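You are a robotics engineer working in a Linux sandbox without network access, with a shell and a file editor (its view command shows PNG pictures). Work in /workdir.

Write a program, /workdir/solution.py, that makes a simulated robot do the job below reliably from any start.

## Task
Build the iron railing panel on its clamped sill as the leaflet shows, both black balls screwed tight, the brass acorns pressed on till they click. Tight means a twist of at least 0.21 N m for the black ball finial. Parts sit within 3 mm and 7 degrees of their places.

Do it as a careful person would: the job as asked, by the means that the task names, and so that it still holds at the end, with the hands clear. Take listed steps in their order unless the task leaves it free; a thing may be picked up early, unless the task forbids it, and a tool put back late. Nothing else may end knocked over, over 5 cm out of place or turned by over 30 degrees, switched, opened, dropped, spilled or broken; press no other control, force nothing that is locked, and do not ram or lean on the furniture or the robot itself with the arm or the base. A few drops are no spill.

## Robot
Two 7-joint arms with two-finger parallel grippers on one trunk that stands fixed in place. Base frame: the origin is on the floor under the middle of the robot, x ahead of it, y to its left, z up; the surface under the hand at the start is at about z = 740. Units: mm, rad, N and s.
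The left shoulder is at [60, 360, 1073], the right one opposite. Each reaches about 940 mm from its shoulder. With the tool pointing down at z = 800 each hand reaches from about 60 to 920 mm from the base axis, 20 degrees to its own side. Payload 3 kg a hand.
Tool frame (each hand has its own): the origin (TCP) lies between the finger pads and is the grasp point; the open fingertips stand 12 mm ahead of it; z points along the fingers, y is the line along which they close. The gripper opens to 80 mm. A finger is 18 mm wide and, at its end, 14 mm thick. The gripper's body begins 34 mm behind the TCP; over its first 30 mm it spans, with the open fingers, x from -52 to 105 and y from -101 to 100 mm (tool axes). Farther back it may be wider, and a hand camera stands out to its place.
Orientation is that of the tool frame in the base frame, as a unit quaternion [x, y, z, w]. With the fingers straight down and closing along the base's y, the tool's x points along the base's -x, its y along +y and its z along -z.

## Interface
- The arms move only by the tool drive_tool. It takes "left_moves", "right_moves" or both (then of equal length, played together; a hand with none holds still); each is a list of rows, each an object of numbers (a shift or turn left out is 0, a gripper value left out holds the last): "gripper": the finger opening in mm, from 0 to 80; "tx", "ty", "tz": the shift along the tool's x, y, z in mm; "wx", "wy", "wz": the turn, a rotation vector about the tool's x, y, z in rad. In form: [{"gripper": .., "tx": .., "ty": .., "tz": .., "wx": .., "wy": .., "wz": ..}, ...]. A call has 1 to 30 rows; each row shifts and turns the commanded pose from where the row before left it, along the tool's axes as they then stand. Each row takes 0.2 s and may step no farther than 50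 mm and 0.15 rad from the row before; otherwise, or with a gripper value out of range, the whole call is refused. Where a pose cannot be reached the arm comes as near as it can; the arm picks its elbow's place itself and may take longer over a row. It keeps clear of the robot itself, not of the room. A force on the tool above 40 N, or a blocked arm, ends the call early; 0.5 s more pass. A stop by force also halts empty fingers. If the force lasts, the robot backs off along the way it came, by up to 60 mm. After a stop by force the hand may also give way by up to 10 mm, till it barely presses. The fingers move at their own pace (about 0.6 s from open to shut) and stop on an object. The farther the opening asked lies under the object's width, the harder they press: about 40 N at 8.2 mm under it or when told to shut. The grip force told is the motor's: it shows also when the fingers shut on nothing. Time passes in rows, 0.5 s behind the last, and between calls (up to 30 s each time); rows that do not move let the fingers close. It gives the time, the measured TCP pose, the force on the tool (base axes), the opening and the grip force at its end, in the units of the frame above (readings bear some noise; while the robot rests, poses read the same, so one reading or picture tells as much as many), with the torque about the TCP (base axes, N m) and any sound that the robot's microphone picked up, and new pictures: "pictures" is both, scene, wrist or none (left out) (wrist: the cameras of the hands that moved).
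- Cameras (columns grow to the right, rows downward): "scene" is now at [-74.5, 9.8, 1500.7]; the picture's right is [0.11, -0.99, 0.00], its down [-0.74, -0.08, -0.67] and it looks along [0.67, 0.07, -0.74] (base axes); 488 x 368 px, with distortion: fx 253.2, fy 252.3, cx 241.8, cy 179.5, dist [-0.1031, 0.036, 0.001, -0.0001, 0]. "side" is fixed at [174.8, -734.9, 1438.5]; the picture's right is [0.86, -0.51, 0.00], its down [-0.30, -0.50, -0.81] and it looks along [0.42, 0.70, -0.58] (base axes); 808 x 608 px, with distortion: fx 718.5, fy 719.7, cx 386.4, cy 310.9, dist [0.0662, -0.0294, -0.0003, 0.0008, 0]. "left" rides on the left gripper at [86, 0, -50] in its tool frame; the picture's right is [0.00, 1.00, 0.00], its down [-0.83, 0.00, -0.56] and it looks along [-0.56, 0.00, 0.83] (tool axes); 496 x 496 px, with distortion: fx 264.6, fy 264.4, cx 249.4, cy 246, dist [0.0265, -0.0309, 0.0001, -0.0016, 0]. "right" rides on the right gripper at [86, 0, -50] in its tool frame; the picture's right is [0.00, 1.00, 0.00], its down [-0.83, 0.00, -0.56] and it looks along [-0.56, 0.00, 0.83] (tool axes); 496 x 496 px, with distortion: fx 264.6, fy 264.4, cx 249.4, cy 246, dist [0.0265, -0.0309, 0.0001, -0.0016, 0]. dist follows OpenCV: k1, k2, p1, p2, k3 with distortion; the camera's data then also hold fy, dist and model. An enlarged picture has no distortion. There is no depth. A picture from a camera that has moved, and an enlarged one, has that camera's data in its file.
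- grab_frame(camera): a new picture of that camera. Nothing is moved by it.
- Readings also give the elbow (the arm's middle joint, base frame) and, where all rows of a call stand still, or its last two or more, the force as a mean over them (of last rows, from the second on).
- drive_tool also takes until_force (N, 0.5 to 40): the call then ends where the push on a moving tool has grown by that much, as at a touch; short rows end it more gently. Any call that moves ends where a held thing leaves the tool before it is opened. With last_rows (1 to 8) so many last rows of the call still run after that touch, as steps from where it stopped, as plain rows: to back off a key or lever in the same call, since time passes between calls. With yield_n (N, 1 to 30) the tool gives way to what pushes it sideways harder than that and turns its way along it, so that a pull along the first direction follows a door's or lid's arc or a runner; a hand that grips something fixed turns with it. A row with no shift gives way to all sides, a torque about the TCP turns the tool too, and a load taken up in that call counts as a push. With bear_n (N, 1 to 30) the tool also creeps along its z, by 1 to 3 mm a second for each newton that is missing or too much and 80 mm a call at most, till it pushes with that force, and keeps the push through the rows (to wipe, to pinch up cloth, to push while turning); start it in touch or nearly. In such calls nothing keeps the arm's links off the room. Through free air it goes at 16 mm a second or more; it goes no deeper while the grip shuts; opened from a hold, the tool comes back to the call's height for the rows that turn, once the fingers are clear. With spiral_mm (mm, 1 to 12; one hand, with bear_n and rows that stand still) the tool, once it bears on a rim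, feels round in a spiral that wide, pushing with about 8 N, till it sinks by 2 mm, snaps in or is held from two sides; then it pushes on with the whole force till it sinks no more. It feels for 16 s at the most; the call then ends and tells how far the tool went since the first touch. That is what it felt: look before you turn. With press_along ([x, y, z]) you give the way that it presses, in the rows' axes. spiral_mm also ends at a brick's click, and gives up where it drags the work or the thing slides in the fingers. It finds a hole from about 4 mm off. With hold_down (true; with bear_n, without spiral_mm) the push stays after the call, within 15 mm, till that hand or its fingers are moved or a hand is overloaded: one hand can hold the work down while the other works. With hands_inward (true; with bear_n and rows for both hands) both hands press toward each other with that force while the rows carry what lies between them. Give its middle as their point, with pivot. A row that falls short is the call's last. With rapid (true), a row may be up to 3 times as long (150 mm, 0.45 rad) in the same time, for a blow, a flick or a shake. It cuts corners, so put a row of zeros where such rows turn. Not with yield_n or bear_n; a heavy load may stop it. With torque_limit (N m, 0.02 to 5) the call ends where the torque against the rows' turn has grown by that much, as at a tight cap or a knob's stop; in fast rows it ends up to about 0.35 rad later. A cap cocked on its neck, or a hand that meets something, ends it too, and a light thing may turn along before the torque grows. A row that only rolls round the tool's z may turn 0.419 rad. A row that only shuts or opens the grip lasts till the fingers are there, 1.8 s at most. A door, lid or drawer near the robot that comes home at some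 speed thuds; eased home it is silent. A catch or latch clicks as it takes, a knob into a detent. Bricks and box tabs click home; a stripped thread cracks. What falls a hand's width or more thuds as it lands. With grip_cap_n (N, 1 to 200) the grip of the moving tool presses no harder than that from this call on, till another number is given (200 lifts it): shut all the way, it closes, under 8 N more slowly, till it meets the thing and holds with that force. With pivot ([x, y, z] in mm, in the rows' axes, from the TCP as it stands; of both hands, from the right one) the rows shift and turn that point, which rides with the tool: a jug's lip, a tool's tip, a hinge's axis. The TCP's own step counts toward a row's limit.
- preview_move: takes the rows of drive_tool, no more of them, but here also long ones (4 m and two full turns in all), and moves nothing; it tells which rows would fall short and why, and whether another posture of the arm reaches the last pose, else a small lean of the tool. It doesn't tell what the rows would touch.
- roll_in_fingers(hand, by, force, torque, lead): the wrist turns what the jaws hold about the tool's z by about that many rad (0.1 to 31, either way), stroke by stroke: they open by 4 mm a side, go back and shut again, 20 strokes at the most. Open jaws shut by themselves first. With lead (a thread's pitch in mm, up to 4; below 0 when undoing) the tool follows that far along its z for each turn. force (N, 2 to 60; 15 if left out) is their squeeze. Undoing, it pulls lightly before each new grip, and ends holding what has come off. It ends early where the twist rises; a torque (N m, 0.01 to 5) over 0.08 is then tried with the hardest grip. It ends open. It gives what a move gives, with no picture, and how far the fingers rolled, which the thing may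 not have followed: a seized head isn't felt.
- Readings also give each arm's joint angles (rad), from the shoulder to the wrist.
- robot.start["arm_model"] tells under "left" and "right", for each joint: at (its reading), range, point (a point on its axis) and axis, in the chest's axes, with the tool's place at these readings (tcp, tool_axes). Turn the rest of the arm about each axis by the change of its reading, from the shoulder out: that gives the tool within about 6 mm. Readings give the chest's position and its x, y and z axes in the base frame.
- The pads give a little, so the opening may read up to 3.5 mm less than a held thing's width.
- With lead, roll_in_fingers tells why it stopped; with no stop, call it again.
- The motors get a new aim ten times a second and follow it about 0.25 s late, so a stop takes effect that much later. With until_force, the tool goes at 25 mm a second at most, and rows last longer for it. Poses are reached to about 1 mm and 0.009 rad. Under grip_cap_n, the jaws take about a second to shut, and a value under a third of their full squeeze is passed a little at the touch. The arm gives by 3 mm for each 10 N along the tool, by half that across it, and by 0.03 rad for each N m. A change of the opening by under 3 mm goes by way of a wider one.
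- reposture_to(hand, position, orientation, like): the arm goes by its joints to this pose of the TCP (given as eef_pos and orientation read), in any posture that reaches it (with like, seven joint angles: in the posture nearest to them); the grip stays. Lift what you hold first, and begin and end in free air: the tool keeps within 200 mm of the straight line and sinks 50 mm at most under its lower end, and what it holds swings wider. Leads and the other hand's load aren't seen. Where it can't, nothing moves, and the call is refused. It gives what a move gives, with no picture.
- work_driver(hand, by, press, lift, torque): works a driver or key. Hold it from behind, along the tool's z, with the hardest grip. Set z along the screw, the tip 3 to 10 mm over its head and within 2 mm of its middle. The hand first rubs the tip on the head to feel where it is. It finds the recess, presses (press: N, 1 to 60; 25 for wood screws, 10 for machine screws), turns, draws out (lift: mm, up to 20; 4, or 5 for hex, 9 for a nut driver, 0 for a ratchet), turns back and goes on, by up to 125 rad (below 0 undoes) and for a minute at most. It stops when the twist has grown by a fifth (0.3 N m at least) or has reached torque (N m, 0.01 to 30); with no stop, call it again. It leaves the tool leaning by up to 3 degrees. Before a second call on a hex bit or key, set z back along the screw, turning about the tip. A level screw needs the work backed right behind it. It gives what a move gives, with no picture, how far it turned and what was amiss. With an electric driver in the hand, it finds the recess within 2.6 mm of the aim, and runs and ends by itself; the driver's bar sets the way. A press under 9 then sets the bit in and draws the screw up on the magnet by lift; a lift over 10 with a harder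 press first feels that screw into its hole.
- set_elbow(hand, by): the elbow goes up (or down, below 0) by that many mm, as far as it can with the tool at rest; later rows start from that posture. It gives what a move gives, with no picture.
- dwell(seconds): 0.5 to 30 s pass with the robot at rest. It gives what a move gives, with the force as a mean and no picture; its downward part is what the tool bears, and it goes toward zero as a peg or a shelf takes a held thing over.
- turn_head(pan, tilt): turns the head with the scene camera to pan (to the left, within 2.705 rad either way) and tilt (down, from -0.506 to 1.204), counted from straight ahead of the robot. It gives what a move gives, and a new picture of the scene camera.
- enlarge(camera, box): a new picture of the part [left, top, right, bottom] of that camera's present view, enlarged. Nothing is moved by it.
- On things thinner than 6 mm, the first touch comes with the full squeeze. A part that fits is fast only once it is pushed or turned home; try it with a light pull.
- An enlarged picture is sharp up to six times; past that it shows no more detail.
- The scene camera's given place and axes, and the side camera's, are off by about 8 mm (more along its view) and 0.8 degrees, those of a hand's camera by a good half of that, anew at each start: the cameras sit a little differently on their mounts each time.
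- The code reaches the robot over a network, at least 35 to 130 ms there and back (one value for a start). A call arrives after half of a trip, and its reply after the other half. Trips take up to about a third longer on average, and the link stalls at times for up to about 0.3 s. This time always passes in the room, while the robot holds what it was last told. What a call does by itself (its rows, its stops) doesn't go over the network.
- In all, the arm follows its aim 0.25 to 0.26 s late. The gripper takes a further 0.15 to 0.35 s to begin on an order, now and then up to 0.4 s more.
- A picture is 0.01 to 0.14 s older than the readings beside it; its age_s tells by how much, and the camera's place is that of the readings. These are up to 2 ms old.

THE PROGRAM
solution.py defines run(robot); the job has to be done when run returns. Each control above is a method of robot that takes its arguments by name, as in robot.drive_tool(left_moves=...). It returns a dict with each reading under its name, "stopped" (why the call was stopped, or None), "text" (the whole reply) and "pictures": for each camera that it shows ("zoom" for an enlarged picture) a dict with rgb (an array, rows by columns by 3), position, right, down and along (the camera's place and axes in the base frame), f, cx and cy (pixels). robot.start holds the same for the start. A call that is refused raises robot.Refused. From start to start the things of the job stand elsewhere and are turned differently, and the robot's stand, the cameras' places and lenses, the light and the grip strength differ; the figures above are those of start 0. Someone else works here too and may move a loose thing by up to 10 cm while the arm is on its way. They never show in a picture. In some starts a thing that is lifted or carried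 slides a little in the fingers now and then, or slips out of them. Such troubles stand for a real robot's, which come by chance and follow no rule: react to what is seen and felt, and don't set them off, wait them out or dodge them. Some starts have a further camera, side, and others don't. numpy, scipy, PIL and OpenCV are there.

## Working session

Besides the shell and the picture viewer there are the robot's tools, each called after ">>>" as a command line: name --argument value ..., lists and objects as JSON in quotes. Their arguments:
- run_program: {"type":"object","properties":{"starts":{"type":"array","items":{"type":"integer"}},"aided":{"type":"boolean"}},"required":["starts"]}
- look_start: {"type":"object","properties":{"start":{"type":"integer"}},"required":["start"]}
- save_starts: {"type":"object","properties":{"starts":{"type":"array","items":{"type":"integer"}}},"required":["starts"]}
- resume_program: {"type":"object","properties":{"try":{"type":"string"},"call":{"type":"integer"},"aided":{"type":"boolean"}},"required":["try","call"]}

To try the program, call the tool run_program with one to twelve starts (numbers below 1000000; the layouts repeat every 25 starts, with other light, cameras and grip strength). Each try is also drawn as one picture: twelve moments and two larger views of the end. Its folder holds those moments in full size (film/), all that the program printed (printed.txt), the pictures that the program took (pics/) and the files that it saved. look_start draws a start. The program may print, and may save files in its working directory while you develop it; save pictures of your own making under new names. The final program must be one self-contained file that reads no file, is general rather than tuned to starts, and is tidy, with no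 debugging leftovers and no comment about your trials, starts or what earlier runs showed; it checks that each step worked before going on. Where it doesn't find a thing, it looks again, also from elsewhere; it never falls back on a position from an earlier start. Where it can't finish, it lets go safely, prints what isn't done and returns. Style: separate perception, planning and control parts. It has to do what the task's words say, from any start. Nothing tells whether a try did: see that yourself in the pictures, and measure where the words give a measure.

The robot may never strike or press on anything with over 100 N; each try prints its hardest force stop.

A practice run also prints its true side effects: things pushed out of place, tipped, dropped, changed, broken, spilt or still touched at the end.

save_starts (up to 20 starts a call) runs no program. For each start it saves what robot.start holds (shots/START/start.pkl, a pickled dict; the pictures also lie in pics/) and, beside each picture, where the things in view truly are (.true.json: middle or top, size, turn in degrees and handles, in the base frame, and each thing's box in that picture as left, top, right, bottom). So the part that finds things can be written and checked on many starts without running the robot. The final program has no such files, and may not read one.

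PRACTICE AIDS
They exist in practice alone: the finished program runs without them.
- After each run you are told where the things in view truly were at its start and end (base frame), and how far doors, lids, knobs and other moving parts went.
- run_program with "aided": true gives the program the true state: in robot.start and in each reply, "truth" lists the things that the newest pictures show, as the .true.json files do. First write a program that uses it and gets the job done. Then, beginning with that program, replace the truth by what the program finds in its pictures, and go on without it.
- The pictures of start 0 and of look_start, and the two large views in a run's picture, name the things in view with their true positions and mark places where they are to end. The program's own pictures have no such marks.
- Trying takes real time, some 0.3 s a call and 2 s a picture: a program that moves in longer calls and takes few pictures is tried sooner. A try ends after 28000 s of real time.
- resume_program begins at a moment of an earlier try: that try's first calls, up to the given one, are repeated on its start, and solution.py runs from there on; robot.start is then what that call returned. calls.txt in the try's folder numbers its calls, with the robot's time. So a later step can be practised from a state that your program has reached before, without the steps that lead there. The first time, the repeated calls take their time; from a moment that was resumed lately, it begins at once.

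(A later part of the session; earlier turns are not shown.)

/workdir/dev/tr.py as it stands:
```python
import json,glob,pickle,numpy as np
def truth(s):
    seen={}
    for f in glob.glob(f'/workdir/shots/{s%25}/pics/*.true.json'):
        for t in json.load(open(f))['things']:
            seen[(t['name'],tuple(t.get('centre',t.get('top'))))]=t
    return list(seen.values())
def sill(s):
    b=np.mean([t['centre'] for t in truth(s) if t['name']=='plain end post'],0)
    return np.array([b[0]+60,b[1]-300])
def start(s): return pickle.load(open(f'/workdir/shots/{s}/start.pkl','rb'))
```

```bash
cd /workdir; cat src/60_ey* src/70_se*
```

```text
OVERVIEW_SPOTS = ((-70, -390), (130, -390), (130, -60), (-70, -30), (-70, 60), (130, 60), (130, 400), (-70, 400))


def in_place(shape, frame, place):
    """Whether a part posed so sits in the place."""
    offset = frame[:3, 3] - place[:3, 3]
    lean = np.linalg.norm(np.cross(frame[:3, 2], place[:3, 2]))
    return (np.linalg.norm(offset[:2]) < (3.5 if shape in FINIALS else 2.5) and abs(offset[2]) < 2.5
            and lean < (0.02 if shape is RAIL else 0.1))


class Eyes:
    """Aims the cameras and turns their pictures into views."""

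    def __init__(self, rig, mover):
        self.rig, self.mover, self.arms = rig, mover, rig.arms
        self.lenses = {name: picture_view(picture, np.eye(4)) for name, picture in rig.robot.start["pictures"].items()}
        self.mounts = {side: np.eye(4) for side in SIDES}
        self.offsets = {side: [] for side in SIDES}
        self.whites = {}
        self.level = 740.0

    def offset(self, side):
        """By how much the places told with a hand's pictures lie off its readings."""
        return np.mean(self.offsets[side], axis=0) if self.offsets[side] else np.zeros(3)

    def camera(self, side, tool=None):
        return (self.arms[side].tool if tool is None else tool) @ CAMERA_MOUNT @ self.mounts[side]

    def robot_boxes(self, side=None):
        """The robot's boxes and the dark ones among them, as a camera of this hand is to mask them."""
        solid, dark = [], [Boxes.spanning([ROBOT_PLATE])]
        for name, arm in self.arms.items():
            pads = [(-9.5, 9.5, s * (arm.gap / 2 - 1), s * (arm.gap / 2 + 9), -6.5, 12.8) for s in (-1, 1)]
            if name == side:
                solid.append(Boxes.joined([finger_boxes(arm.gap), Boxes.spanning([(-24, 24, -104, 104, -100, -33)])])
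                             .placed(arm.tool))
            else:
                solid.append(self.mover.planner.body(name, with_load=False))
                pads += [(-53, -20, -18, 18, -83, -44), (70, 110, -15, 15, -80, -43), (20, 80, -8, 8, -98, -62)]
            dark.append(Boxes.spanning(pads).placed(arm.tool))
        return Boxes.joined(solid), Boxes.joined(dark)

    def view_of(self, name, picture, frame):
        view = picture_view(picture, frame, robot=self.robot_boxes(name))
        grid = np.stack(np.meshgrid(np.arange(4, view.width, 8), np.arange(4, view.height, 8)), axis=-1).reshape(-1, 2)
        rays = view.rays(grid)
        points = view.eye + rays * ((view.eye[2] - self.level) / np.maximum(-rays[:, 2], 1e-3))[:, None]
        bench = self.mover.bench
        if bench is None:
            bare = (np.abs(points[:, :2] - (550, 0)) < (200, 450)).all(axis=1)
        else:
            things = Boxes.joined([bench.thing_boxes().grown(8), view.robot[0]])
            bare = (bench.inside(points) > 10) & (ray_hits(view.eye, rays, things) > 1e5)
        white = table_colour(view.image[grid[bare, 1], grid[bare, 0]])
        if white is not None:
            self.whites.setdefault(name, []).append(white)
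        if name not in self.whites:
            raise Trouble(f"the {name} camera does not show the table")
        view.image /= np.median(self.whites[name], axis=0).astype(np.float32)
        return view

    def scene(self, pan=None, tilt=None):
        reply = (self.rig.call("grab_frame", camera="scene") if pan is None
                 else self.rig.call("turn_head", pan=pan, tilt=tilt))
        picture = reply["pictures"]["scene"]
        return self.view_of("scene", picture, picture_frame(picture))

    def take(self, side, point=None, half=None):
        """A view by this hand's camera, enlarged to `half` mm round the point."""
        arm = self.arms[side]
        for each in self.arms.values():
            each.settle()
        lens = self.lenses[side]
        lens.frame = self.camera(side)
        size = lens.width if point is None else int(np.clip(2 * half * lens.scale(point), 90, lens.width))
        if size > 0.85 * lens.width:
            reply = self.rig.call("grab_frame", camera=side)
        else:
            left, top = np.clip(lens.project(point) - size / 2, 0, (lens.width - size, lens.height - size)).astype(int)
            reply = self.rig.call("enlarge", camera=side, box=[int(left), int(top), int(left + size), int(top + size)])
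        picture = next(iter(reply["pictures"].values()))
        told = picture_frame(picture)
        self.offsets[side].append((told @ inverse(CAMERA_MOUNT))[:3, 3] - arm.tool[:3, 3])
        given = shifted(told, -self.offset(side))
        arm.seen_at = given @ inverse(CAMERA_MOUNT)
        view = self.view_of(side, picture, given @ self.mounts[side])
        view.told = told
        return view

    def viewpoint(self, point, distance, heading, lean):
        """The tool pose whose camera looks at the point, leaning from straight down toward the heading."""
        axes = rotation(EZ * heading) @ rotation(EY * (CAMERA_TILT - lean)) @ tool_down(0)
        return pose(point - axes @ (CAMERA_MOUNT[:3, 3] + distance * CAMERA_MOUNT[:3, 2]), axes)


class Lookout:
    """Takes the hands' cameras to where they can find and measure the parts."""

    def __init__(self, mover, eyes):
        self.mover, self.eyes, self.arms = mover, eyes, mover.arms

    @property
    def bench(self):
        return self.mover.bench

    def free_sides(self, point):
        """The empty hands, the nearer one first."""
        return sorted((side for side, arm in self.arms.items() if arm.part is None),
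                      key=lambda side: np.linalg.norm(point - self.arms[side].limb.chain.points[1]))

    def look(self, point, half, options, obstacles, sides=None, gently=False):
        """A view of the point from the best of the options, as a list that is empty if no hand gets there.

        `gently` leaves the other arm where it is."""
        for side in sides or self.free_sides(point):
            self.arms[side].open_wide()
            plan = self.mover.planner.choose(side, options, obstacles)
            if plan is not None and (self.mover.travel(side, plan, 100) if gently else self.mover.try_go(side, plan)):
                return [self.eyes.take(side, point, half)]
        return []

    def overview(self, point, sides=None, lean=0.1):
        """A wide view down on this point, as a list of one or none."""
        options = [(abs(tip) * 3 + abs(heading) + (distance - 380) / 60,
                    [self.eyes.viewpoint(point, distance, heading, lean + tip)], None)
                   for tip in (0, 0.2, 0.4, -0.2) for heading in (0, 0.6, -0.6) for distance in (380, 440)]
        return self.look(point, 270, options, self.mover.surroundings(), sides)

    def clearness(self, eye, thing, screens, backdrops):
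        """How much of the thing an eye would see, and against a ground of another colour."""
        way = thing.points[::max(1, len(thing.shape.points) // 24)] - eye
        if thing.shape in UPRIGHTS:
            way = apply(thing.frame, [(0, 0, z) for z in range(-20, 150, 10)]) - eye
        length = np.linalg.norm(way, axis=1)
        rays = way / length[:, None]
        ground = eye + rays * ((eye[2] - self.bench.level) / np.maximum(-rays[:, 2], 1e-3))[:, None]
        clean = (ray_hits(eye, rays, backdrops) > 1e5) & (self.bench.inside(ground) > 0)
        return float(np.mean((ray_hits(eye, rays, screens) > length - 6) * (0.3 + 0.7 * clean)))

    def close_up(self, thing, earlier=(), beside=None):
        """A close view of the thing from another direction than the earlier views, as a list of one or none.

        With `beside`, the boxes that the other arm needs for its work, that arm is not disturbed."""
        point, reach = thing.middle, thing.shape.reach
        others = self.bench.present([thing])
        backdrops = Boxes.joined(t.boxes() for t in others if t.shape.colour == thing.shape.colour)
        screens = Boxes.joined([t.boxes() for t in others] + ([beside] if beside else []))
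        obstacles = Boxes.joined([self.mover.surroundings()] + ([beside.grown(8)] if beside else []))
        nearest = max(150.0, 1.45 * reach)
        options = []
        for heading, lean in itertools.product(np.arange(-6, 6) * np.pi / 6, (0.9, 1.1, 0.6) if beside else (0.35, 0.65)):
            for farther in (0, 50, 120):
                tool = self.eyes.viewpoint(point, nearest + farther, heading, lean)
                eye = apply(tool, CAMERA_MOUNT[:3, 3])
                alike = max((np.cos(angle_between(point - eye, point - view.eye)) ** 2 for view in earlier), default=0)
                options.append((5 * (1 - self.clearness(eye, thing, screens, backdrops)) + 3 * alike ** 2
                                + farther / 100 + 0.15 * abs(heading), [tool], None))
        return self.look(point, reach + 22, options, obstacles, gently=bool(beside))

    def inspect(self, part):
        """Measures a part from close by; it counts as missing if it is not there."""
        views, fit = [], Fit(part.frame, 0.0, 0.0)
        for count in range(3):
            views += self.close_up(part, views)
            if count:
                fit = self.bench.polish(part, views)
                if fit.good(0.7 if part.shape is ACORN else 0.8, 0.3) and (part.shape is not RAIL or count > 1):
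                    break
        log('inspect', part.shape.name, [v.n for v in views], '%.2f %.2f' % (fit.seen, fit.match), self.bench.local(apply(fit.frame, part.shape.middle)), apart(fit.frame, part.frame))
        part.state = "missing"
        if not fit.good(0.72):
            again = self.bench.search(part.shape, views, part.middle, 30, part.shape.rests)
            log('  again %.2f %.2f' % (again.seen, again.match), self.bench.local(apply(again.frame, part.shape.middle)))
            fit = again if again.match > fit.match + 0.03 else fit
        if fit.good(0.55):
            part.frame, part.views, part.state = fit.frame, views, "loose"
        else:
            self.bench.mistakes.append((part.shape, part.middle))
        return part.state == "loose"

    def still_there(self, part, side):
        """Checks by one more picture that the part lies as it was measured, and refines its pose."""
        view = self.eyes.take(side, part.middle, part.shape.reach + 22)
        fit = fit_outline(part.shape, part.frame, self.bench.sights_of(part, [view]),
                          freedom_of((3, 3, 0), (0, 0, 0 if part.shape in (BAR, POST, ACORN) else 0.05)), 3.0)
        distance = np.linalg.norm(apply(fit.frame, part.shape.middle) - part.middle)
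        log('still there', part.shape.name, view.n, '%.2f %.2f' % (fit.seen, fit.match), '%.1f' % distance)
        if fit.seen > 0.15 and (fit.match < 0.45 or distance > 3):
            return False
        part.frame = self.bench.rested(part.shape, self.bench.refine(part, part.views + [view], 2.0, 0.05).frame)
        return True

    def seated(self, part, side=None):
        """Whether the part stands in the pose that it was left in; a hand that is over it looks first."""
        views = []
        if side is not None:
            self.arms[side].open_wide()
            views.append(self.eyes.take(side, part.middle, part.shape.reach + 22))
        freedom = without_spin(freedom_of(3.0, 0.04), part.shape, part.frame)
        for _ in range(3):
            views += self.close_up(part, views)
            fit = fit_outline(part.shape, part.frame, self.bench.sights_of(part, views), freedom, 4.0)
            log('seated?', part.shape.name, [v.n for v in views], '%.2f %.2f' % (fit.seen, fit.match), fit.frame[:3, 3] - part.frame[:3, 3], 'lean %.3f' % angle_between(fit.frame[:3, 2], part.frame[:3, 2]))
            if len(views) > 1 and fit.good(0.5) and in_place(part.shape, fit.frame, part.frame):
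                return True
        return False

    def turn_of(self, post):
        """By how much a post of the panel stands turned in its hole, or None if that cannot be seen.

        It is seen from both sides of a face's normal, where the width of its outline tells most."""
        point, views = apply(post.frame, (0, 0, 90)), []
        for askew in (-0.36, 0.36):
            options = [(abs(lean - 0.9) + distance / 100 + 2 * behind, [self.eyes.viewpoint(
                point, distance, heading_of(self.bench.frame) + np.pi * behind + askew, lean)], None)
                for lean in (0.9, 0.7, 0.55) for distance in (160, 210, 270) for behind in (0, 1)]
            views += self.look(point, 50, options, self.mover.surroundings())
        fit = fit_outline(POST, post.frame, self.bench.sights_of(post, views), freedom_of(1.5, (0.01, 0.01, 0.25)), 3.0)
        log('post turn', [v.n for v in views], '%.2f %.2f' % (fit.seen, fit.match), np.degrees(turn_vector(fit.frame[:3, :3] @ post.frame[:3, :3].T)))
        if len(views) < 2 or not fit.good(0.7):
            return None
        return float(np.clip(turn_vector(fit.frame[:3, :3] @ post.frame[:3, :3].T)[2], -TENON_PLAY, TENON_PLAY))

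    def doubted(self, parts):
        """Those of the panel's parts that wide views of it do not show in their places."""
        views = [view for aside in (-70, 70) for view in self.overview(self.bench.point(0, aside, 90), lean=0.6)]
        fits = [self.bench.refine(part, views, 1.5, 0.02) for part in parts]
        log('review', [v.n for v in views], [(p.shape.name, '%.2f %.2f' % (f.seen, f.match)) for p, f in zip(parts, fits)])
        return [part for part, fit in zip(parts, fits) if not (fit.good(0.5) and in_place(part.shape, fit.frame, part.frame))]

    def take_stock(self, views):
        """Notes which loose parts these views no longer show in their places, and looks for all that miss."""
        for part in [thing for thing in self.bench.things if thing.state == "loose"]:
            fit = judge(part.shape, part.frame, self.bench.sights_of(part, views))
            if fit.seen > 0.2 and fit.match < 0.45:
                log('gone', part.shape.name, self.bench.local(part.middle), fit.seen, fit.match)
                part.state = "missing"
        self.bench.locate(views)

    def survey(self, near=None):
        """Looks for the missing parts, first round a point and then over the whole table."""
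        spots = [self.bench.point(x, y) for x, y in OVERVIEW_SPOTS]
        views = []
        if near is not None:
            x, y, _ = self.bench.local(near)
            for ahead, aside in ((-30, -70), (70, 70)):
                views += self.overview(self.bench.point(np.clip(x + ahead, -110, 200), np.clip(y + aside, -450, 450)))
            self.take_stock(views)
        if near is None or any(thing.state == "missing" for thing in self.bench.things):
            for spot in spots:
                views += self.overview(spot)
            self.take_stock(views)

    def measure_held(self, arm, beside):
        """Measures how the part sits in the fingers, with this hand's camera and the other one."""
        part = arm.part
        part.frame = arm.tool @ inverse(arm.grasp.hold)
        views = [self.eyes.take(arm.side, part.middle, part.shape.reach + 18)]
        tool = arm.seen_at
        views += self.close_up(part, views, beside)
        arm.check(None)
        sights = self.bench.sights_of(part, views)
        start = tool @ inverse(arm.grasp.hold)
        freedom = without_spin(freedom_of((4, 1, 4), (0.04, 0.12, 0.04), tool[:3, :3]), part.shape, start)
        fit = fit_outline(part.shape, start, sights, freedom, 4.0)
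        for slide, swivel in itertools.product((0, 8, 16), (0.15, -0.15, 0.35, -0.35, 0, 0.6, -0.6, 0.9, -0.9)):
            if not fit.good(0.65 if part.shape is ACORN else 0.75):
                moved = shifted(turned_about(start, tool[:3, 3], swivel * tool[:3, 1]), -EZ * slide)
                fit = max(fit, fit_outline(part.shape, moved, sights, freedom, 6.0), key=lambda each: each.match)
        if part.shape in FINIALS:
            unturned = fit_outline(part.shape, start, sights, freedom_of((4, 1, 4), 0.0, tool[:3, :3]), 4.0)
            log('  unturned %.2f' % unturned.match)
            fit = unturned if unturned.match > fit.match - 0.1 else fit
        log('held', part.shape.name, [v.n for v in views], '%.2f %.2f' % (fit.seen, fit.match), 'slide', tool[:3, :3].T @ (apply(fit.frame, arm.grasp.hold[:3, 3]) - tool[:3, 3]), 'turn', tool[:3, :3].T @ turn_vector(fit.frame[:3, :3] @ start[:3, :3].T) * 1000)
        if fit.good(0.5):
            arm.grasp.hold = inverse(fit.frame) @ tool
        return fit.good(0.5)
# ======================================================================
# The job: finding the bench and the parts
# ======================================================================

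class Setup:
    """Finds the bench, sets the hand cameras true on the sill's holes, and takes the overview."""

    def __init__(self, mover, eyes, lookout):
        self.mover, self.eyes, self.lookout, self.arms = mover, eyes, lookout, mover.arms

    def clear_view(self):
        for side, arm in self.arms.items():
            rise = 1070 - arm.tool[2, 3]
            if rise > 0:
                arm.check(arm.glide(shifted(arm.aim, EZ * rise)))
        for side in SIDES:
            self.mover.park(side)

    def find_bench(self):
        centre = np.array([550.0, 0.0, self.eyes.level])
        for pan, tilt in ((None, None), (0.0, 0.85), (0.35, 0.85), (-0.35, 0.85)):
            view = self.eyes.scene(pan, tilt)
            score, sill = find_sill(view, centre, (480, 600), np.arange(-1.56, 1.57, 0.06), 4.0)
            if score > 0.45:
                score, sill = find_sill(view, sill[:3, 3], 260, heading_of(sill) + np.arange(-0.08, 0.09, 0.01), 2.0)
                bench = Bench(sill)
                for shape, spot in ((LEAFLET, (290, 0)), (RACK, (0, 350))):
                    fit = bench.find_fixture(shape, [view], bench.point(*spot), 180, 0.6)
                    log(shape.name, bench.local(fit.frame[:3, 3]), '%.2f %.2f %.2f' % (heading_of(fit.frame), fit.seen, fit.match))
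                    if fit.good(0.4, 0.3):
                        bench.things.append(Thing(shape, fit.frame, "fixed"))
                if len(bench.things) == 3:
                    return bench
        raise Trouble("the sill, the leaflet and the rack were not all found")

    def guard_unseen(self, bench):
        """Keeps the arms over what may lie on the table, and off the roughly known tall things."""
        rack, leaflet = bench.of(RACK, "fixed")[0], bench.of(LEAFLET, "fixed")[0]
        self.mover.unseen = Boxes.joined([Boxes.spanning([(*BENCH_TOP, 0, 70)]).placed(bench.frame),
                                          Boxes.spanning([(-70, 70, -80, 80, 0, 190, 10)]).placed(rack.frame),
                                          leaflet.boxes().grown(25)])

    def shoot_sill(self, side, sill, stations):
        shots = []
        centre = apply(sill, (0, 0, SILL_HEIGHT))
        outward = 1 if side == "right" else -1
        for heading, lean, distance in stations:
            options = [(abs(turn) + 2 * abs(tip) + farther / 60,
                        [self.eyes.viewpoint(centre, distance + farther, outward * (heading + turn), lean + tip)], None)
                       for turn in (0, -0.3, -0.6) for tip in (0, -0.2, 0.2) for farther in (0, 40, 80)]
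            plan = self.mover.planner.choose(side, options, self.mover.surroundings(), keep=2)
            if plan is not None and self.mover.try_go(side, plan):
                shots.append(self.eyes.take(side, centre, 175 if distance < 300 else 250))
        return shots

    def calibrate_hand(self, side, bench):
        views = self.shoot_sill(side, bench.frame, [(0, 0.1, 340)])
        if not views:
            raise Trouble(f"the {side} hand cannot look at the sill")
        score, sill = find_sill(views[0], bench.frame[:3, 3], (110, 290),
                                heading_of(bench.frame) + np.arange(-0.06, 0.061, 0.01), 1.2)
        log('sill', side, score, sill[:3, 3], heading_of(sill))
        if score < 0.45:
            raise Trouble(f"the {side} camera does not show the sill")
        for stations in ([(0, 0.7, 210), (1.3, 0.55, 250), (2.3, 0.3, 220)],
                         [(-0.5, 0.4, 260), (0.7, 0.2, 220), (1.8, 0.6, 280)]):
            views += self.shoot_sill(side, sill, stations)
            result = calibrate([(view, shifted(view.told, -self.eyes.offset(side))) for view in views], sill)
            log('calibration', side, result and (result[0][:3, 3], turn_vector(result[0][:3, :3]) * 1000, result[1][:3, 3], heading_of(result[1]) * 1000, result[2]))
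            if result is not None and result[2] < 0.3:
                self.eyes.mounts[side] = result[0]
                return result[1]
        raise Trouble(f"the {side} camera could not be set true on the sill's holes")

    def place_fixtures(self, bench, views):
        for thing in bench.things[1:]:
            fit = bench.refine(thing, views, 25.0)
            if not fit.good(0.5, 0.02):
                thing.state = "missing"
                fit = max(fit, bench.find_fixture(thing.shape, views, thing.frame[:3, 3], 90, 0.6), key=lambda each: each.match)
                thing.state = "fixed"
            log(thing.shape.name, bench.local(fit.frame[:3, 3]), '%.3f %.2f %.2f' % (heading_of(fit.frame), fit.seen, fit.match))
            if fit.good(0.3, 0.02):
                thing.frame = fit.frame
        for shape, spot in ((BLOCK, (20, -335)), (BATTEN, (-140, -110)), (BATTEN, (-140, 110))):
            fit = bench.find_fixture(shape, views, bench.point(*spot), 50, 0.0)
            log(shape.name, bench.local(fit.frame[:3, 3]), '%.3f %.2f %.2f' % (heading_of(fit.frame), fit.seen, fit.match))
            if fit.good(0.35):
                bench.things.append(Thing(shape, fit.frame, "fixed"))

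    def place_parts(self, bench, views):
        rack = bench.of(RACK, "fixed")[0].frame
        uprights = [Thing(shape, rack @ pose(socket)) for shape, socket in RACK_SOCKETS]
        bench.things += uprights + [Thing(shape, np.eye(4), "missing") for shape in KIT]
        for part in uprights:
            part.frame = bench.refine(part, views, 3.0, 0.02).frame
        self.lookout.take_stock(views)

    def run(self):
        self.clear_view()
        bench = self.mover.bench = self.find_bench()
        self.guard_unseen(bench)
        rough, sills, views = bench.frame, [], []
        for side in ("right", "left"):
            sills.append(self.calibrate_hand(side, bench))
            bench.sill.frame = sills[-1]
            for x, y in sorted(OVERVIEW_SPOTS, key=lambda spot: abs(spot[1])):
                if (y > 0) == (side == "left"):
                    views += self.lookout.overview(bench.point(x, y), [side])
            self.mover.park(side)
        if apart(*sills)[0] > 3:
            raise Trouble("the two hands do not agree on the sill's place")
        bench.sill.frame = between(*sills, 0.5)
        for thing in bench.things[1:]:
            thing.frame = shifted(thing.frame, bench.frame[:3, 3] - rough[:3, 3])
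        self.eyes.level = bench.level
        self.place_fixtures(bench, views)
        self.place_parts(bench, views)
        self.mover.unseen = Boxes.spanning([])
        return bench
```

```bash
cd /workdir; cat src/75_ha*
```

```text
# ======================================================================
# The job: taking, putting down and fitting a part
# ======================================================================

STUD_SHOWING, PIN_SHOWING = 11.0, 13.0
SNUG, TIGHT, LOOSENING = 0.15, 0.3, 0.7
SHORTEST_RUN, EASING, LAST_TURN = 18.0, 0.9, 1.7


class Hands:
    """The hands' work on one part at a time."""

    def __init__(self, mover, lookout, transfers):
        self.mover, self.lookout, self.transfers = mover, lookout, transfers
        self.arms, self.bench = mover.arms, mover.bench

    def take(self, part, transfer):
        """Grips the part and lifts it into free air."""
        arm, grasp = self.arms[transfer.side], transfer.grasp
        self.mover.go(arm.side, transfer.taking)
        if not self.lookout.still_there(part, arm.side):
            part.views = []
            raise Trouble(f"the {part.shape.name} is no longer where it was")
        part.views = []
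        tool = part.frame @ grasp.hold
        height = transfer.taking.tools[0][2, 3] - tool[2, 3]
        arm.set_fingers(min(80.0, grasp.width + 2 * transfer.play))
        near = grasp.run_up(tool)
        arm.check(arm.glide(shifted(near, EZ * (height + tool[2, 3] - near[2, 3]))))
        short = arm.lower(near, 5.0, beyond=0.0, step=5.0)
        if grasp.hooked and short < 2.5:
            short = arm.lower(tool, 3.0, beyond=0.0, step=2.0)
        if short < 2.5:
            arm.set_fingers(0)
        log('grip', part.shape.name, arm.side, 'short %.1f gap %.1f of %.1f' % (short, arm.gap, grasp.width), arm.force, 'lean %.2f' % lean_of(tool))
        if short >= 2.5 or not -4.0 < arm.gap - grasp.width < (2.5 if grasp.square else 5.0) and (grasp.square or arm.gap < 6):
            arm.set_fingers(min(80.0, grasp.width + 2 * transfer.play))
            arm.rise_clear(transfer.taking)
            part.failed.append(grasp.hold)
            raise Trouble(f"the fingers did not close on the {part.shape.name} as they should")
        arm.part, arm.held_gap, part.state = part, arm.gap, "held"
        arm.grasp = Grasp(self.centred(inverse(part.frame) @ arm.tool, grasp.hold), grasp.width,
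                          square=grasp.square, hooked=grasp.hooked)
        arm.note_load()
        part.failed.append(grasp.hold)
        arm.check(arm.rise(height))
        part.failed.pop()

    def drag(self, part, side, plan):
        """Draws a part that the fingers cannot get round toward open table, under their tips."""
        arm, shift = self.arms[side], plan.tools[2][:3, 3] - plan.tools[1][:3, 3]
        self.mover.go(side, plan)
        part.views = []
        arm.set_fingers(0)
        if abs(arm.lower(plan.tools[1], 3.0, beyond=6.0, step=3.0)) < 5.0:
            touch = arm.tool
            log('drag', part.shape.name, self.bench.local(part.middle), shift, arm.force, 'lean %.2f' % lean_of(touch))
            arm.glide(shifted(arm.aim, shift), 2.0, bear_n=6.0, press_along=(-touch[2, :3]).tolist())
            arm.aim = arm.tool
            log('  dragged', arm.force, arm.tool[:3, 3] - touch[:3, 3])
            part.frame = self.bench.rested(part.shape, shifted(part.frame, arm.tool[:3, 3] - touch[:3, 3]))
        arm.rise_clear(plan)

    @staticmethod
    def centred(hold, planned):
        """The hold once the pads have drawn the part into the middle between them and turned it flat."""
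        offset = inverse(planned) @ hold
        return nudged(planned, np.r_[offset[:3, 3] * (1, 0, 1), turn_vector(offset[:3, :3]) * (0, 1, 0)])

    def work_space(self, arm, plan):
        """The boxes that the arm needs on its way down."""
        low = arm.limb.chain.solve(plan.tools[-1], arm.limb.joints)[0][0]
        return self.mover.planner.body(arm.side, np.linspace(arm.limb.joints, low, 3), with_load=False)

    def line_up(self, arm, berths):
        """Brings the held part over a berth and measures it there; returns the plan and the berth."""
        for _ in range(3):
            landing = self.transfers.landing(arm.side, arm.part, arm.grasp, berths)
            if landing is None:
                break
            plan, berth = landing
            self.mover.go(arm.side, plan)
            before = arm.grasp.hold
            if not self.lookout.measure_held(arm, self.work_space(arm, plan)):
                raise Trouble(f"the {arm.part.shape.name} could not be made out in the fingers")
            arm.note_load()
            distance, angle = apart(before, arm.grasp.hold)
            if distance < 2.5 and angle < 0.06:
                goal = berth.frame @ arm.grasp.hold
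                arm.check(arm.glide(shifted(goal, EZ * (plan.tools[0][2, 3] - plan.tools[1][2, 3]))))
                return landing
        raise Trouble(f"the {arm.part.shape.name} cannot be put in as it is held")

    def let_go(self, arm, plan, frame):
        """Opens the fingers round the part, which is to stay in this pose, and rises into free air."""
        arm.set_fingers(min(80.0, arm.grasp.width + 2 * plan.tag))
        self.hand_over(arm, frame)
        arm.rise_clear(plan)

    @staticmethod
    def hand_over(arm, frame):
        """Notes that the part rests in this pose and no longer on the hand."""
        arm.part.frame, arm.part.state, arm.part.views = frame, "loose", []
        arm.part = None
        arm.note_load()

    def set_down(self, arm, berths):
        """Lays the held part on the table; tells whether the hand gets to one of the berths."""
        landing = self.transfers.landing(arm.side, arm.part, arm.grasp, berths)
        if landing is None or not self.mover.try_go(arm.side, landing[0]):
            return False
        plan, berth = landing
        short = arm.lower(plan.tools[1], 3.0, beyond=4.0, step=3.0)
        log('set down', arm.part.shape.name, self.bench.local(berth.frame[:3, 3]), 'short %.1f' % short)
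        self.let_go(arm, plan, berth.frame)
        return True

    def insert(self, arm, berths):
        """Puts the held part's tenon into a hole; returns the berth."""
        for _ in range(3):
            plan, berth = self.line_up(arm, berths)
            goal = berth.frame @ arm.grasp.hold
            short = arm.lower(goal, 8.0, step=3.0)
            log('insert', arm.part.shape.name, self.bench.local(berth.frame[:3, 3]), 'short %.1f' % short, arm.force, 'lean %.2f' % lean_of(goal))
            if short <= 2.5:
                self.let_go(arm, plan, berth.frame)
                return berth
            arm.rise_clear(plan)
        raise Trouble(f"the {arm.part.shape.name} did not go into its hole")

    def lay_rail(self, arm, berths):
        """Lowers the rail over the pins and studs onto the shoulders; returns the berth."""
        for _ in range(3):
            plan, berth = self.line_up(arm, berths)
            goal = berth.frame @ arm.grasp.hold
            log('rail before', arm.force, arm.torque)
            short = arm.lower(goal, 4.0, step=2.0)
            log('rail short %.1f' % short, arm.force, arm.torque, arm.tool[:3, 3] - goal[:3, 3])
            if short <= 2.5:
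                self.let_go(arm, plan, berth.frame)
                return berth
            arm.rise_clear(plan)
        raise Trouble("the rail did not go over the pins")

    def reach_round(self, part, turn=0.0):
        """Brings an open hand down round a finial on the panel, with room to turn it; returns the arm and its plan."""
        grip = self.transfers.top_grip(part, turn)
        if grip is None:
            raise Trouble(f"no hand gets to the {part.shape.name} on the panel")
        arm, plan = self.arms[grip[0]], grip[1]
        self.mover.park(OTHER[arm.side])
        arm.set_fingers(FINIAL_WIDTH + 2 * PLAYS[-1])
        self.mover.go(arm.side, plan)
        if arm.lower(plan.tools[1], 5.0, beyond=0.0, step=5.0) > 2.5:
            arm.rise_clear(plan)
            raise Trouble(f"the fingers did not pass the {part.shape.name}")
        return arm, plan

    def screw_on(self, arm, berths):
        """Sets the ball on its stud and runs it down to just short of snug; returns the berth."""
        ball = arm.part
        for _ in range(3):
            plan, berth = self.line_up(arm, berths)
            self.mover.park(OTHER[arm.side])
            goal = berth.frame @ arm.grasp.hold
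            short = arm.lower(goal, 4.0, step=2.0)
            log('ball short %.1f' % short, arm.force, arm.torque, arm.tool[:3, 3] - goal[:3, 3])
            if short < STUD_SHOWING - 1.0:
                self.hand_over(arm, berth.frame)
                turn = self.run_down(arm, goal)
                if turn < SHORTEST_RUN:
                    arm.roll(-turn - np.pi, LOOSENING)
                    self.run_down(arm, goal)
                self.ease(arm, ball, plan)
                return berth
            arm.rise_clear(plan)
        raise Trouble("the ball did not go onto its stud")

    def screw_afresh(self, ball):
        """Brings a ball that is anywhere on its stud to just short of snug."""
        arm, plan = self.reach_round(ball)
        self.run_down(arm, plan.tools[1])
        self.ease(arm, ball, plan)

    def ease(self, arm, ball, plan):
        """Turns the ball back off the rail and leaves it."""
        arm.roll(-EASING, LOOSENING)
        self.leave_ball(arm, ball, plan)

    @staticmethod
    def leave_ball(arm, ball, plan):
        """Notes that the ball's flats stand as the open fingers do, and rises."""
        ball.frame = pose(ball.frame[:3, 3], rotation(EZ * heading_of(arm.tool)))
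        arm.rise_clear(plan)

    @staticmethod
    def run_down(arm, goal):
        """Rolls the ball down its thread till it is snug; returns the angle."""
        total = 0.0
        for _ in range(6):
            turn, stopped = arm.roll(31.0, SNUG)
            total += turn
            log('  rolled', arm.tool[:3, 3] - goal[:3, 3], stopped, turn, turn_vector(goal[:3, :3].T @ arm.tool[:3, :3]))
            if stopped:
                return total
            spin = turn_vector(goal[:3, :3].T @ arm.tool[:3, :3])[2]
            arm.check(arm.glide(goal @ turned(EZ * spin), 2.0))
            opening = arm.gap
            arm.set_fingers(0)
            there = abs(arm.gap - FINIAL_WIDTH) < 4
            arm.set_fingers(opening)
            if not there:
                raise Trouble("the ball is no longer on its stud")
        raise Trouble("the ball does not run down its thread")

    def square_up(self, post):
        """Pinches the post's flat faces, which turns it square in its hole; tells whether a hand got to it."""
        grip = self.transfers.side_grip(post)
        if grip is None:
            return False
        arm, plan = self.arms[grip[0]], grip[1]
        opening = POST_WIDTH + 2 * PLAYS[-1]
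        arm.set_fingers(opening)
        if not self.mover.try_go(arm.side, plan):
            return False
        reached = arm.glide(plan.tools[1], 5.0, until_force=6.0) is None
        if reached:
            arm.set_fingers(0)
            log('  squared', arm.side, arm.gap, arm.force, arm.torque, 'lean %.2f' % lean_of(arm.tool))
            arm.set_fingers(opening)
        arm.check(arm.glide(plan.tools[0], 12.0))
        return reached

    def tighten(self, ball, post):
        """Screws a ball that is just short of snug tight, with its post square in the hole.

        The post goes round with the ball as far as its tenon lets it, and is clamped once the
        ball is snug. So it is squared first, and pressed down on the sill through the last turn."""
        turn = self.lookout.turn_of(post)
        turn = -TENON_PLAY if turn is None else turn
        if abs(turn) > 0.03 and self.square_up(post):
            ball.frame = ball.frame @ turned(-EZ * turn)
        arm, plan = self.reach_round(ball, LAST_TURN)
        opening = arm.gap
        arm.set_fingers(0)
        tight = abs(arm.gap - FINIAL_WIDTH) < 4 and self.twist_tight(arm)
        arm.set_fingers(opening)
        self.leave_ball(arm, ball, plan)
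        if not tight:
            raise Trouble("the ball did not come tight")

    @staticmethod
    def twist_tight(arm):
        """Turns the gripped ball snug under a push, then on by small steps; tells whether the wrist feels it tight."""
        grip = arm.aim
        idle = np.mean([arm.twist(0.0) for _ in range(3)])
        arm.rise(-4.0, 2.0)
        log('  pushing', arm.force, arm.gap, idle)
        arm.glide(arm.aim @ turned(EZ * (LAST_TURN - 0.4)), turn=0.045, torque_limit=SNUG)
        log('  snug', arm.force, arm.torque, apart(grip, arm.tool))
        arm.rise(grip[2, 3] - arm.aim[2, 3], 2.0)
        twists = [0.0]
        while np.mean(twists[-3:]) < TIGHT and len(twists) < 30:
            twists.append(arm.twist(0.02) - idle)
        log('  twists', arm.force, np.array(twists))
        return np.mean(twists[-3:]) >= TIGHT

    def press_on(self, arm, berths):
        """Presses the acorn onto its pin till it clicks; returns the berth."""
        for _ in range(3):
            plan, berth = self.line_up(arm, berths)
            goal = berth.frame @ arm.grasp.hold
            arm.rig.sounds.clear()
            short = arm.lower(goal, 6.0, step=2.0)
            log('acorn short %.1f' % short, arm.force, arm.torque, arm.tool[:3, 3] - goal[:3, 3], arm.rig.sounds)
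            if short < PIN_SHOWING - 4 and self.clicks(arm, goal):
                self.let_go(arm, plan, berth.frame)
                return berth
            arm.rise_clear(plan)
        raise Trouble("the acorn did not click onto its pin")

    def press_home(self, acorn):
        """Presses down an acorn that stands on its pin."""
        arm, plan = self.reach_round(acorn)
        opening = arm.gap
        arm.rig.sounds.clear()
        arm.set_fingers(0)
        home = abs(arm.gap - FINIAL_WIDTH) < 4 and self.clicks(arm, plan.tools[1])
        arm.set_fingers(opening)
        arm.rise_clear(plan)
        if not home:
            raise Trouble("the acorn did not click onto its pin")

    def clicks(self, arm, goal):
        """Presses the acorn in the fingers down; tells whether it was heard to click, or else holds."""
        short = arm.lower(goal, 20.0, beyond=10.0, step=1.0)
        log('  pressed short %.1f' % short, arm.force, arm.rig.sounds)
        return any("snap" in sound or "click" in sound for sound in arm.rig.sounds) or self.holds_fast(arm, goal)

    @staticmethod
    def holds_fast(arm, goal):
        """Whether the held part stays in its seat under a light pull."""
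        arm.glide(goal, 2.0)
        fast = arm.glide(shifted(goal, EZ * 6), 1.0, until_force=4.0) is not None
        if fast:
            arm.lower(goal, 10.0, step=1.0)
        return fast
```

```bash
cd /workdir; cat src/80_job*; cat dev/chk.py dev/res.py dev/ed.py dev/off.py dev/t23.py
```

```text
# ======================================================================
# The job: the leaflet's steps
# ======================================================================

@dataclass(eq=False)
class Seat:
    """A part's place in the panel, and the part once it is there."""
    shape: Shape
    frame: np.ndarray
    part: Thing = None

    def berths(self):
        turns = np.arange(0, 2 * np.pi - 1e-3, self.shape.period or np.pi / 8)
        frames = [self.frame @ turned(EZ * turn) for turn in turns]
        if self.shape is RAIL:
            frames += [frame @ turned(EY * np.pi) for frame in frames]
        return [Berth("seat", frame, seat=self) for frame in frames]


class Job:
    """Builds the panel step by step."""

    def __init__(self, robot):
        self.rig = Rig(robot)
        self.arms = self.rig.arms
        self.mover = Mover(self.rig)
        self.eyes = Eyes(self.rig, self.mover)
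        self.lookout = Lookout(self.mover, self.eyes)
        self.bench = self.transfers = self.hands = None
        self.seats = []
        self.setbacks = self.fumbles = 0

    def set_up(self, bench):
        self.bench = bench
        self.transfers = Transfers(self.mover.planner, bench)
        self.hands = Hands(self.mover, self.lookout, self.transfers)
        self.seats = [Seat(shape, bench.frame @ place) for shape, place in PANEL]

    def begin(self):
        self.set_up(Setup(self.mover, self.eyes, self.lookout).run())

    def open_berths(self, shape):
        return [berth for seat in self.seats if seat.shape is shape and seat.part is None for berth in seat.berths()]

    def onward(self, part, frame=None):
        """The transfer that can take the part to its seat once the steps before its own are done, or None."""
        first = min(k for k, seat in enumerate(self.seats) if seat.shape is part.shape)
        due = [seat for seat in self.seats[:first] if seat.part is None]
        gone = [thing for thing in self.bench.things if thing.state == "loose" and any(seat.shape is thing.shape for seat in due)]
        return self.transfers.find(part, self.open_berths(part.shape), frame,
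                                   ahead=[Thing(seat.shape, seat.frame) for seat in due], skip=gone)

    def resting_berths(self, part, spots, usual):
        shape = part.shape
        rests = shape.rests[:1] if usual else shape.rests
        flips = [np.eye(4)] + ([turned(EZ * np.pi)] if shape is SCROLL else [turned(EY * np.pi)] if shape is RAIL else [])
        if shape in UPRIGHTS:
            flips = [turned(EZ * k * np.pi / 2) for k in range(4)]
        if shape in FINIALS:
            flips = [turned(EZ * k * np.pi / 4) for k in range(8)]
        return [Berth("table", spot.frame @ rest @ flip, spot.cost + 1.5 * angle_between(rest[2, :3], shape.rests[0][2, :3]))
                for spot in spots for rest in rests for flip in flips]

    def block_berths(self, part):
        """Places to stand the part up on the block: in a socket, or on its top if it has no tenon."""
        if part.shape is RAIL:
            return []
        kind, spots, turns = ("table", BLOCK_TOPS, 8) if part.shape in FINIALS else ("socket", BLOCK_SOCKETS, 4)
        return [Berth(kind, block.frame @ pose(spot, rotation(EZ * 2 * np.pi * k / turns)), 1.0)
                for block in self.bench.of(BLOCK, "fixed") for spot in spots for k in range(turns)
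                if part.shape.boxes.placed(block.frame @ pose(spot)).gaps(self.bench.thing_boxes([part, block])).min() > 8]

    def way_round(self, part):
        """A transfer to a place from which the part can go to its seat, or else to an easier place."""
        fallback, found = None, []
        for spots in self.transfers.table_berths(part) if part.shape not in UPRIGHTS else ():
            berths = self.resting_berths(part, spots, usual=True)
            for _ in range(3):
                transfer = self.transfers.find(part, berths)
                if transfer is None:
                    break
                onward = self.onward(part, transfer.berth.frame)
                if onward is not None:
                    found.append((transfer.cost + onward.cost, transfer))
                    break
                fallback = fallback or transfer
                berths = [berth for berth in berths if angle_between(berth.frame[:3, 2], transfer.berth.frame[:3, 2]) > 0.8]
        if found:
            return min(found, key=lambda each: each[0])[1]
        transfer = self.transfers.find(part, self.block_berths(part)) or fallback
        for spots in self.transfers.table_berths(part) if transfer is None else ():
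            transfer = transfer or self.transfers.find(part, self.resting_berths(part, spots, usual=False))
        return transfer

    def move_aside(self, part):
        """Carries the part to a better place, or else drags it; tells whether a hand got to it."""
        transfer = self.way_round(part)
        if transfer is not None:
            self.carry_out(part, transfer)
            return True
        drag = self.transfers.drag(part)
        if drag is not None:
            self.hands.drag(part, *drag)
        return drag is not None

    def fit(self, part):
        """Brings the part straight to its seat; tells whether there was a way."""
        berth = self.berth_under(part)
        transfer = self.onward(part) if berth is None else None
        if berth is not None:
            self.take_up(part, berth)
        elif transfer is not None:
            self.carry_out(part, transfer)
        return berth is not None or transfer is not None

    def carry_out(self, part, transfer):
        log('transfer', part.shape.name, self.bench.local(part.middle), '->', transfer.berth.kind, self.bench.local(transfer.berth.frame[:3, 3]), transfer.side, 'width', transfer.grasp.width, 'cost %.2f' % transfer.cost, 'leans %.2f %.2f' % (lean_of(part.frame @ transfer.grasp.hold), lean_of(transfer.berth.frame @ transfer.grasp.hold)))
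        self.hands.take(part, transfer)
        arm = self.arms[transfer.side]
        if transfer.berth.kind == "table":
            if not self.hands.set_down(arm, [transfer.berth]):
                self.put_away(arm)
        elif transfer.berth.kind == "socket":
            self.hands.insert(arm, self.block_berths(part))
        else:
            work = {"rail": self.hands.lay_rail, "ball": self.hands.screw_on, "acorn": self.hands.press_on}
            berth = work.get(part.shape.name, self.hands.insert)(arm, self.open_berths(part.shape))
            self.finish(part, berth, arm.side)

    def finish(self, part, berth, side=None):
        """Tightens a ball, and checks that the part sits as it should."""
        if part.shape is BALL:
            post = min(self.bench.of(POST, "fitted"), key=lambda post: np.linalg.norm(post.middle - part.middle))
            self.hands.tighten(part, post)
            if self.setbacks < 4 and abs(self.lookout.turn_of(post) or 0.0) > 0.085:
                raise Trouble("the post has turned in its hole")
            side = None
        if not self.lookout.seated(part, side):
            raise Trouble(f"the {part.shape.name} does not sit in its place")
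        berth.seat.part, part.state = part, "fitted"

    def berth_under(self, part):
        """The open berth that the part already sits in, or that a finial stands on, or None."""
        for berth in self.open_berths(part.shape):
            frame = part.frame
            if part.shape in FINIALS:
                frame = shifted(frame, -EZ * np.clip(frame[2, 3] - berth.frame[2, 3], 0, PIN_SHOWING - 3))
            if in_place(part.shape, frame, berth.frame) and (part.shape in FINIALS or apart(frame, berth.frame)[1] < 0.1):
                return berth
        return None

    def take_up(self, part, berth):
        """Goes on with a part that is found on its berth."""
        part.frame, part.views = berth.frame, []
        if part.shape is BALL:
            self.hands.screw_afresh(part)
        elif part.shape is ACORN:
            self.hands.press_home(part)
        self.finish(part, berth)

    def measured(self, part):
        if not part.views and not self.lookout.inspect(part):
            self.lookout.survey(part.middle)
            return False
        return True

    def advance(self, shape):
        """Brings one part of this shape one move nearer to its seat."""
        parts = self.bench.of(shape, "loose")
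        if not parts:
            self.lookout.survey()
            raise Trouble(f"a {shape.name} was not found")
        for move in (self.fit, self.move_aside):
            for part in sorted(parts, key=self.distance_to_panel):
                if not self.measured(part) or move(part):
                    return
        for part in parts:
            part.views = []
        raise Trouble(f"no {shape.name} can be taken hold of")

    def distance_to_panel(self, part):
        return part.boxes().gaps(Boxes.spanning([(-8, 8, -140, 140, 0, 100)]).placed(self.bench.frame), 600.0).min()

    def hemmed_in(self, part):
        """Whether the panel, as it grows, would keep the hands from the part."""
        return self.distance_to_panel(part) < 60 if part.shape is SCROLL else self.onward(part) is None

    def make_room(self, shapes):
        """Moves one of the parts that would be hemmed in; tells whether there may be more to do."""
        for part in [part for shape in shapes for part in self.bench.of(shape, "loose")]:
            if self.hemmed_in(part):
                if not self.measured(part):
                    return True
                if self.hemmed_in(part) and self.berth_under(part) is None and self.move_aside(part):
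                    self.measured(part)
                    return True
        return False

    def put_away(self, arm):
        """Lays down whatever the hand still holds, and looks for the part if it has dropped."""
        part = arm.part
        part.frame = arm.tool @ inverse(arm.grasp.hold)
        self.fumbles += 1
        if arm.gap < 4:
            arm.part, part.state = None, "missing"
            arm.note_load()
            self.mover.back_off(arm.side)
            self.lookout.survey(part.middle)
            return
        self.mover.back_off(arm.side)
        sockets = self.block_berths(part)
        if part.shape in UPRIGHTS and self.fumbles < 3 and self.transfers.landing(arm.side, part, arm.grasp, sockets):
            self.hands.insert(arm, sockets)
            return
        spots = self.transfers.table_berths(part, 12)
        hanging = [part.shape.lying(tool_down(0) @ arm.grasp.hold[:3, :3].T, raised) for raised in (0, 4, 8)]
        places = [self.resting_berths(part, each, usual) for usual in (True, False) for each in spots]
        places += [[Berth("table", spot.frame @ rest) for spot in each] for rest in hanging for each in spots]
        if not any(self.hands.set_down(arm, berths) for berths in places):
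            raise Trouble(f"there is no place to lay the {part.shape.name} down")

    def attempt(self, step, *arguments):
        """Takes a step with both hands empty and in free air; whatever goes wrong in it is told and counted."""
        try:
            for arm in self.arms.values():
                if arm.part is not None:
                    self.put_away(arm)
                    return True
                self.mover.back_off(arm.side)
            self.fumbles = 0
            return step(*arguments)
        except Exception as trouble:
            log('TROUBLE', trouble, _n[0], '' if isinstance(trouble, Trouble) else traceback.format_exc())
            print(f"Setback: {trouble}.")
            self.setbacks += 1
            return True
        finally:
            checkpoint(self)

    def persist(self, step, *arguments, tries=3):
        """Attempts a step till it tells of nothing more to do."""
        for _ in range(tries):
            if not self.attempt(step, *arguments):
                return

    def take_step(self, shape):
        """Fits all parts of this shape; tells whether that worked."""
        blocked = {"scroll": (SCROLL, RAIL, BALL, ACORN), "bar": (RAIL, BALL, ACORN)}.get(shape.name, ())
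        self.setbacks = 0
        for _ in range(12):
            if not self.open_berths(shape) or self.setbacks > 5 or not self.attempt(self.make_room, blocked):
                break
        self.setbacks = 0
        for _ in range(40):
            if self.open_berths(shape) and self.setbacks <= 10:
                self.attempt(self.advance, shape)
        return not self.open_berths(shape)

    def review(self):
        """Looks the panel over, and opens the seats whose parts are no longer in place."""
        doubted = self.lookout.doubted([seat.part for seat in self.seats if seat.part is not None])
        for seat in self.seats:
            if seat.part in doubted and not self.lookout.seated(seat.part):
                seat.part.state, seat.part = "loose", None

    def build(self):
        """Takes the leaflet's steps in their order, with a review before the rail closes the panel and at the end."""
        self.persist(self.begin)
        order = [shape for shape, _, _ in STEPS]
        for shapes in (order[:3], order) if self.seats else ():
            for _ in range(3):
                if not all(self.take_step(shape) for shape in shapes):
                    return
                self.persist(self.review)
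                if not any(self.open_berths(shape) for shape in shapes):
                    break
            else:
                return

    def withdraw(self):
        for side in SIDES:
            self.mover.park(side)

    def leave(self):
        """Lays down what is still held, takes the hands clear and tells how far the job got."""
        self.persist(self.withdraw, tries=6)
        if not self.seats:
            print("Not done: the bench could not be measured, so nothing was built.")
        elif all(seat.part is not None for seat in self.seats):
            print("The panel is built.")
        else:
            names = [seat.shape.name for seat in self.seats if seat.part is None]
            print("Not done: " + ", ".join(f"{names.count(name)} x {name}" for name in dict.fromkeys(names)) + " not fitted.")


def run(robot):
    job = Job(robot)
    job.build()
    job.leave()
# usage: chk.py RUN -> short account of each try of the batch
import sys,glob,re,collections
for d in sorted(glob.glob('/workdir/runs/%03d_*'%int(sys.argv[1])),key=lambda d:int(d.split('start')[1])):
    P=open(d+'/printed.txt').read().strip().split('\n');O=open(d+'/out.txt').read()
    c=collections.Counter(l[9:] for l in P if l.startswith('Setback'))
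    T=open(d+'/trace.txt').read()
    t=re.findall(r'-- call (\d+) t ([\d.]+)',O)
    print(d.split('start')[1],'(%d)'%(int(d.split('start')[1])%25),[l for l in P if not l.startswith('Setback')][-2:],t[-1:] ,'hook',O.count('width 19.5'),'drag',O.count('\ndrag'),'leant',T.count('leant'),'refused',T.count('REFUSED'),'thud',T.count('thud'),'Traceback',O.count('Traceback'))
    for k,v in c.items(): print('      ',v,k[:150])
# usage: res.py RUN:START:CALL ... [body-file]  -> solution.py that resumes from those checkpoints
import sys,pickle,base64,subprocess
blobs=[];body='def body(job):\n    job.build()\n'
for a in sys.argv[1:]:
    if ':' not in a: body=open('/workdir/dev/'+a).read();continue
    run,st,call=map(int,a.split(':'))
    with open('/workdir/runs/%03d_start%d/states.pkl'%(run,st),'rb') as f:
        while True:
            d=pickle.load(f)
            if d['call']==call: break
    blobs.append(([float(x) for s in ('left','right') for x in d['arms'][s][0][:3,3]],base64.b64encode(pickle.dumps(d))))
open('/workdir/dev/_res.py','w').write('BLOBS=%r\n'%blobs+body+'''
def run(robot):
    here=np.r_[robot.start['left_eef_pos'],robot.start['right_eef_pos']]
    try: body(resumed(robot,min(BLOBS,key=lambda b:np.abs(here-b[0]).sum())[1]))
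    except Exception: log(traceback.format_exc())
    log('time',time.time()-_t0,time.process_time())
''')
subprocess.run(['/workdir/dev/build.sh','_res.py'])
def sub(path,*pairs):
    path='/workdir/src/'+path
    s=open(path).read()
    for a,b in pairs:
        assert a in s,(path,a)
        s=s.replace(a,b)
    open(path,'w').write(s)
def cut(path,a,b,new):
    path='/workdir/src/'+path
    s=open(path).read();i=s.index(a);j=s.index(b,i) if b else len(s)
    open(path,'w').write(s[:i]+new+s[j:])
import glob,pickle,sys,time,types
sys.path.insert(0,'/workdir/dev')
exec(compile('\n\n'.join(open(f).read() for f in sorted(glob.glob('/workdir/src/[0-9]*.py'))),'SRC','exec'),globals())
open('/tmp/SRC.py','w').write('\n\n'.join(open(f).read() for f in sorted(glob.glob('/workdir/src/[0-9]*.py'))))
import tr
from mont import mont
from PIL import Image
np.set_printoptions(precision=2,suppress=True,linewidth=170)
log=print
SHAPES={s.name:s for s in (SCROLL,BAR,POST,RAIL,BALL,ACORN,LEAFLET,RACK,BLOCK,BATTEN,SILL)}
def rundir(n): return glob.glob(f'/workdir/runs/{n:03d}_*')[0] if isinstance(n,int) else '/workdir/runs/%03d_start%d'%n
def shots(n):
    out=[]
    with open(rundir(n)+'/shots.pkl','rb') as f:
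        while True:
            try: out.append(pickle.load(f))
            except EOFError: return out
def view(d):
    p=dict(d['picture']);p['rgb']=cv2.imdecode(p['rgb'],cv2.IMREAD_COLOR)
    v=picture_view(p,d['frame'],d['white'],tuple(Boxes(*x) for x in d['robot']));v.rgb=p['rgb'];v.n=d['n'];return v
def bench_of(things):
    b=Bench(things[0][1]);b.things+= [Thing(SHAPES[n],f,s) for n,f,s in things[1:]];return b
def show(v,things=(),sight=None,k=1):
    im=(np.clip(v.image*(.72,.62,.48),0,1)**.75*255).astype('uint8')
    if sight is not None: im[~sight.open]=(im[~sight.open]*.5+(0,0,90)).astype('uint8')
    im=cv2.resize(im,None,fx=k,fy=k,interpolation=cv2.INTER_CUBIC)
    for t in things:
        p,_=outline(v,t.shape,t.frame)
        if len(p):
            for u in (v.project(apply(t.frame,p))+.5)*k-.5:
                if 0<=u[0]<im.shape[1]-1 and 0<=u[1]<im.shape[0]-1: im[int(round(u[1])),int(round(u[0]))]=(0,255,0)
    return im
from off import *
from t6 import Fake
def state_job(run,st,call):
    with open(rundir((run,st))+'/states.pkl','rb') as f:
        while True:
            d=pickle.load(f)
            if d['call']==call: break
    S=[s for s in shots((run,st)) if s['call']<=call][-1]
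    r=Fake();r.start=tr.start(st%25);r.start['arm_model']=d['arm_model'];job=Job(r)
    b=job.mover.bench=bench_of(d['things']);job.mover.unseen=Boxes.spanning([]);job.set_up(b)
    for s,k in zip(job.seats,d['seats']): s.part=None if k is None else b.things[k]
    for side,a in job.arms.items():
        a.limb.joints=S['joints'][side];a.limb.tool=S['tools'][side]
        aim,k,g,gap=d['arms'][side]
        if k: a.part=b.things[k];a.grasp=Grasp(g[0],g[1],square=g[2],hooked=len(g)>3 and g[3]);a.note_load();a.part.frame=a.limb.tool@inverse(g[0])
    return job
if __name__=='__main__':
    job=state_job(13,18,533);b=job.bench;arm=job.arms['left'];p=arm.part
    for t in b.things: print(t.shape.name,t.state,b.local(t.middle).round(),end='; ')
    for spots in job.transfers.table_berths(p,10):
        bs=job.resting_berths(p,spots,True)
        L=job.transfers.landings(p.shape,[(0.,arm.grasp)],bs,b.obstacles([p]))
        print(b.local(spots[0].frame[:3,3]),heading_of(spots[0].frame),spots[0].cost,len(L),job.transfers.landing('left',p,arm.grasp,bs) is not None)
```

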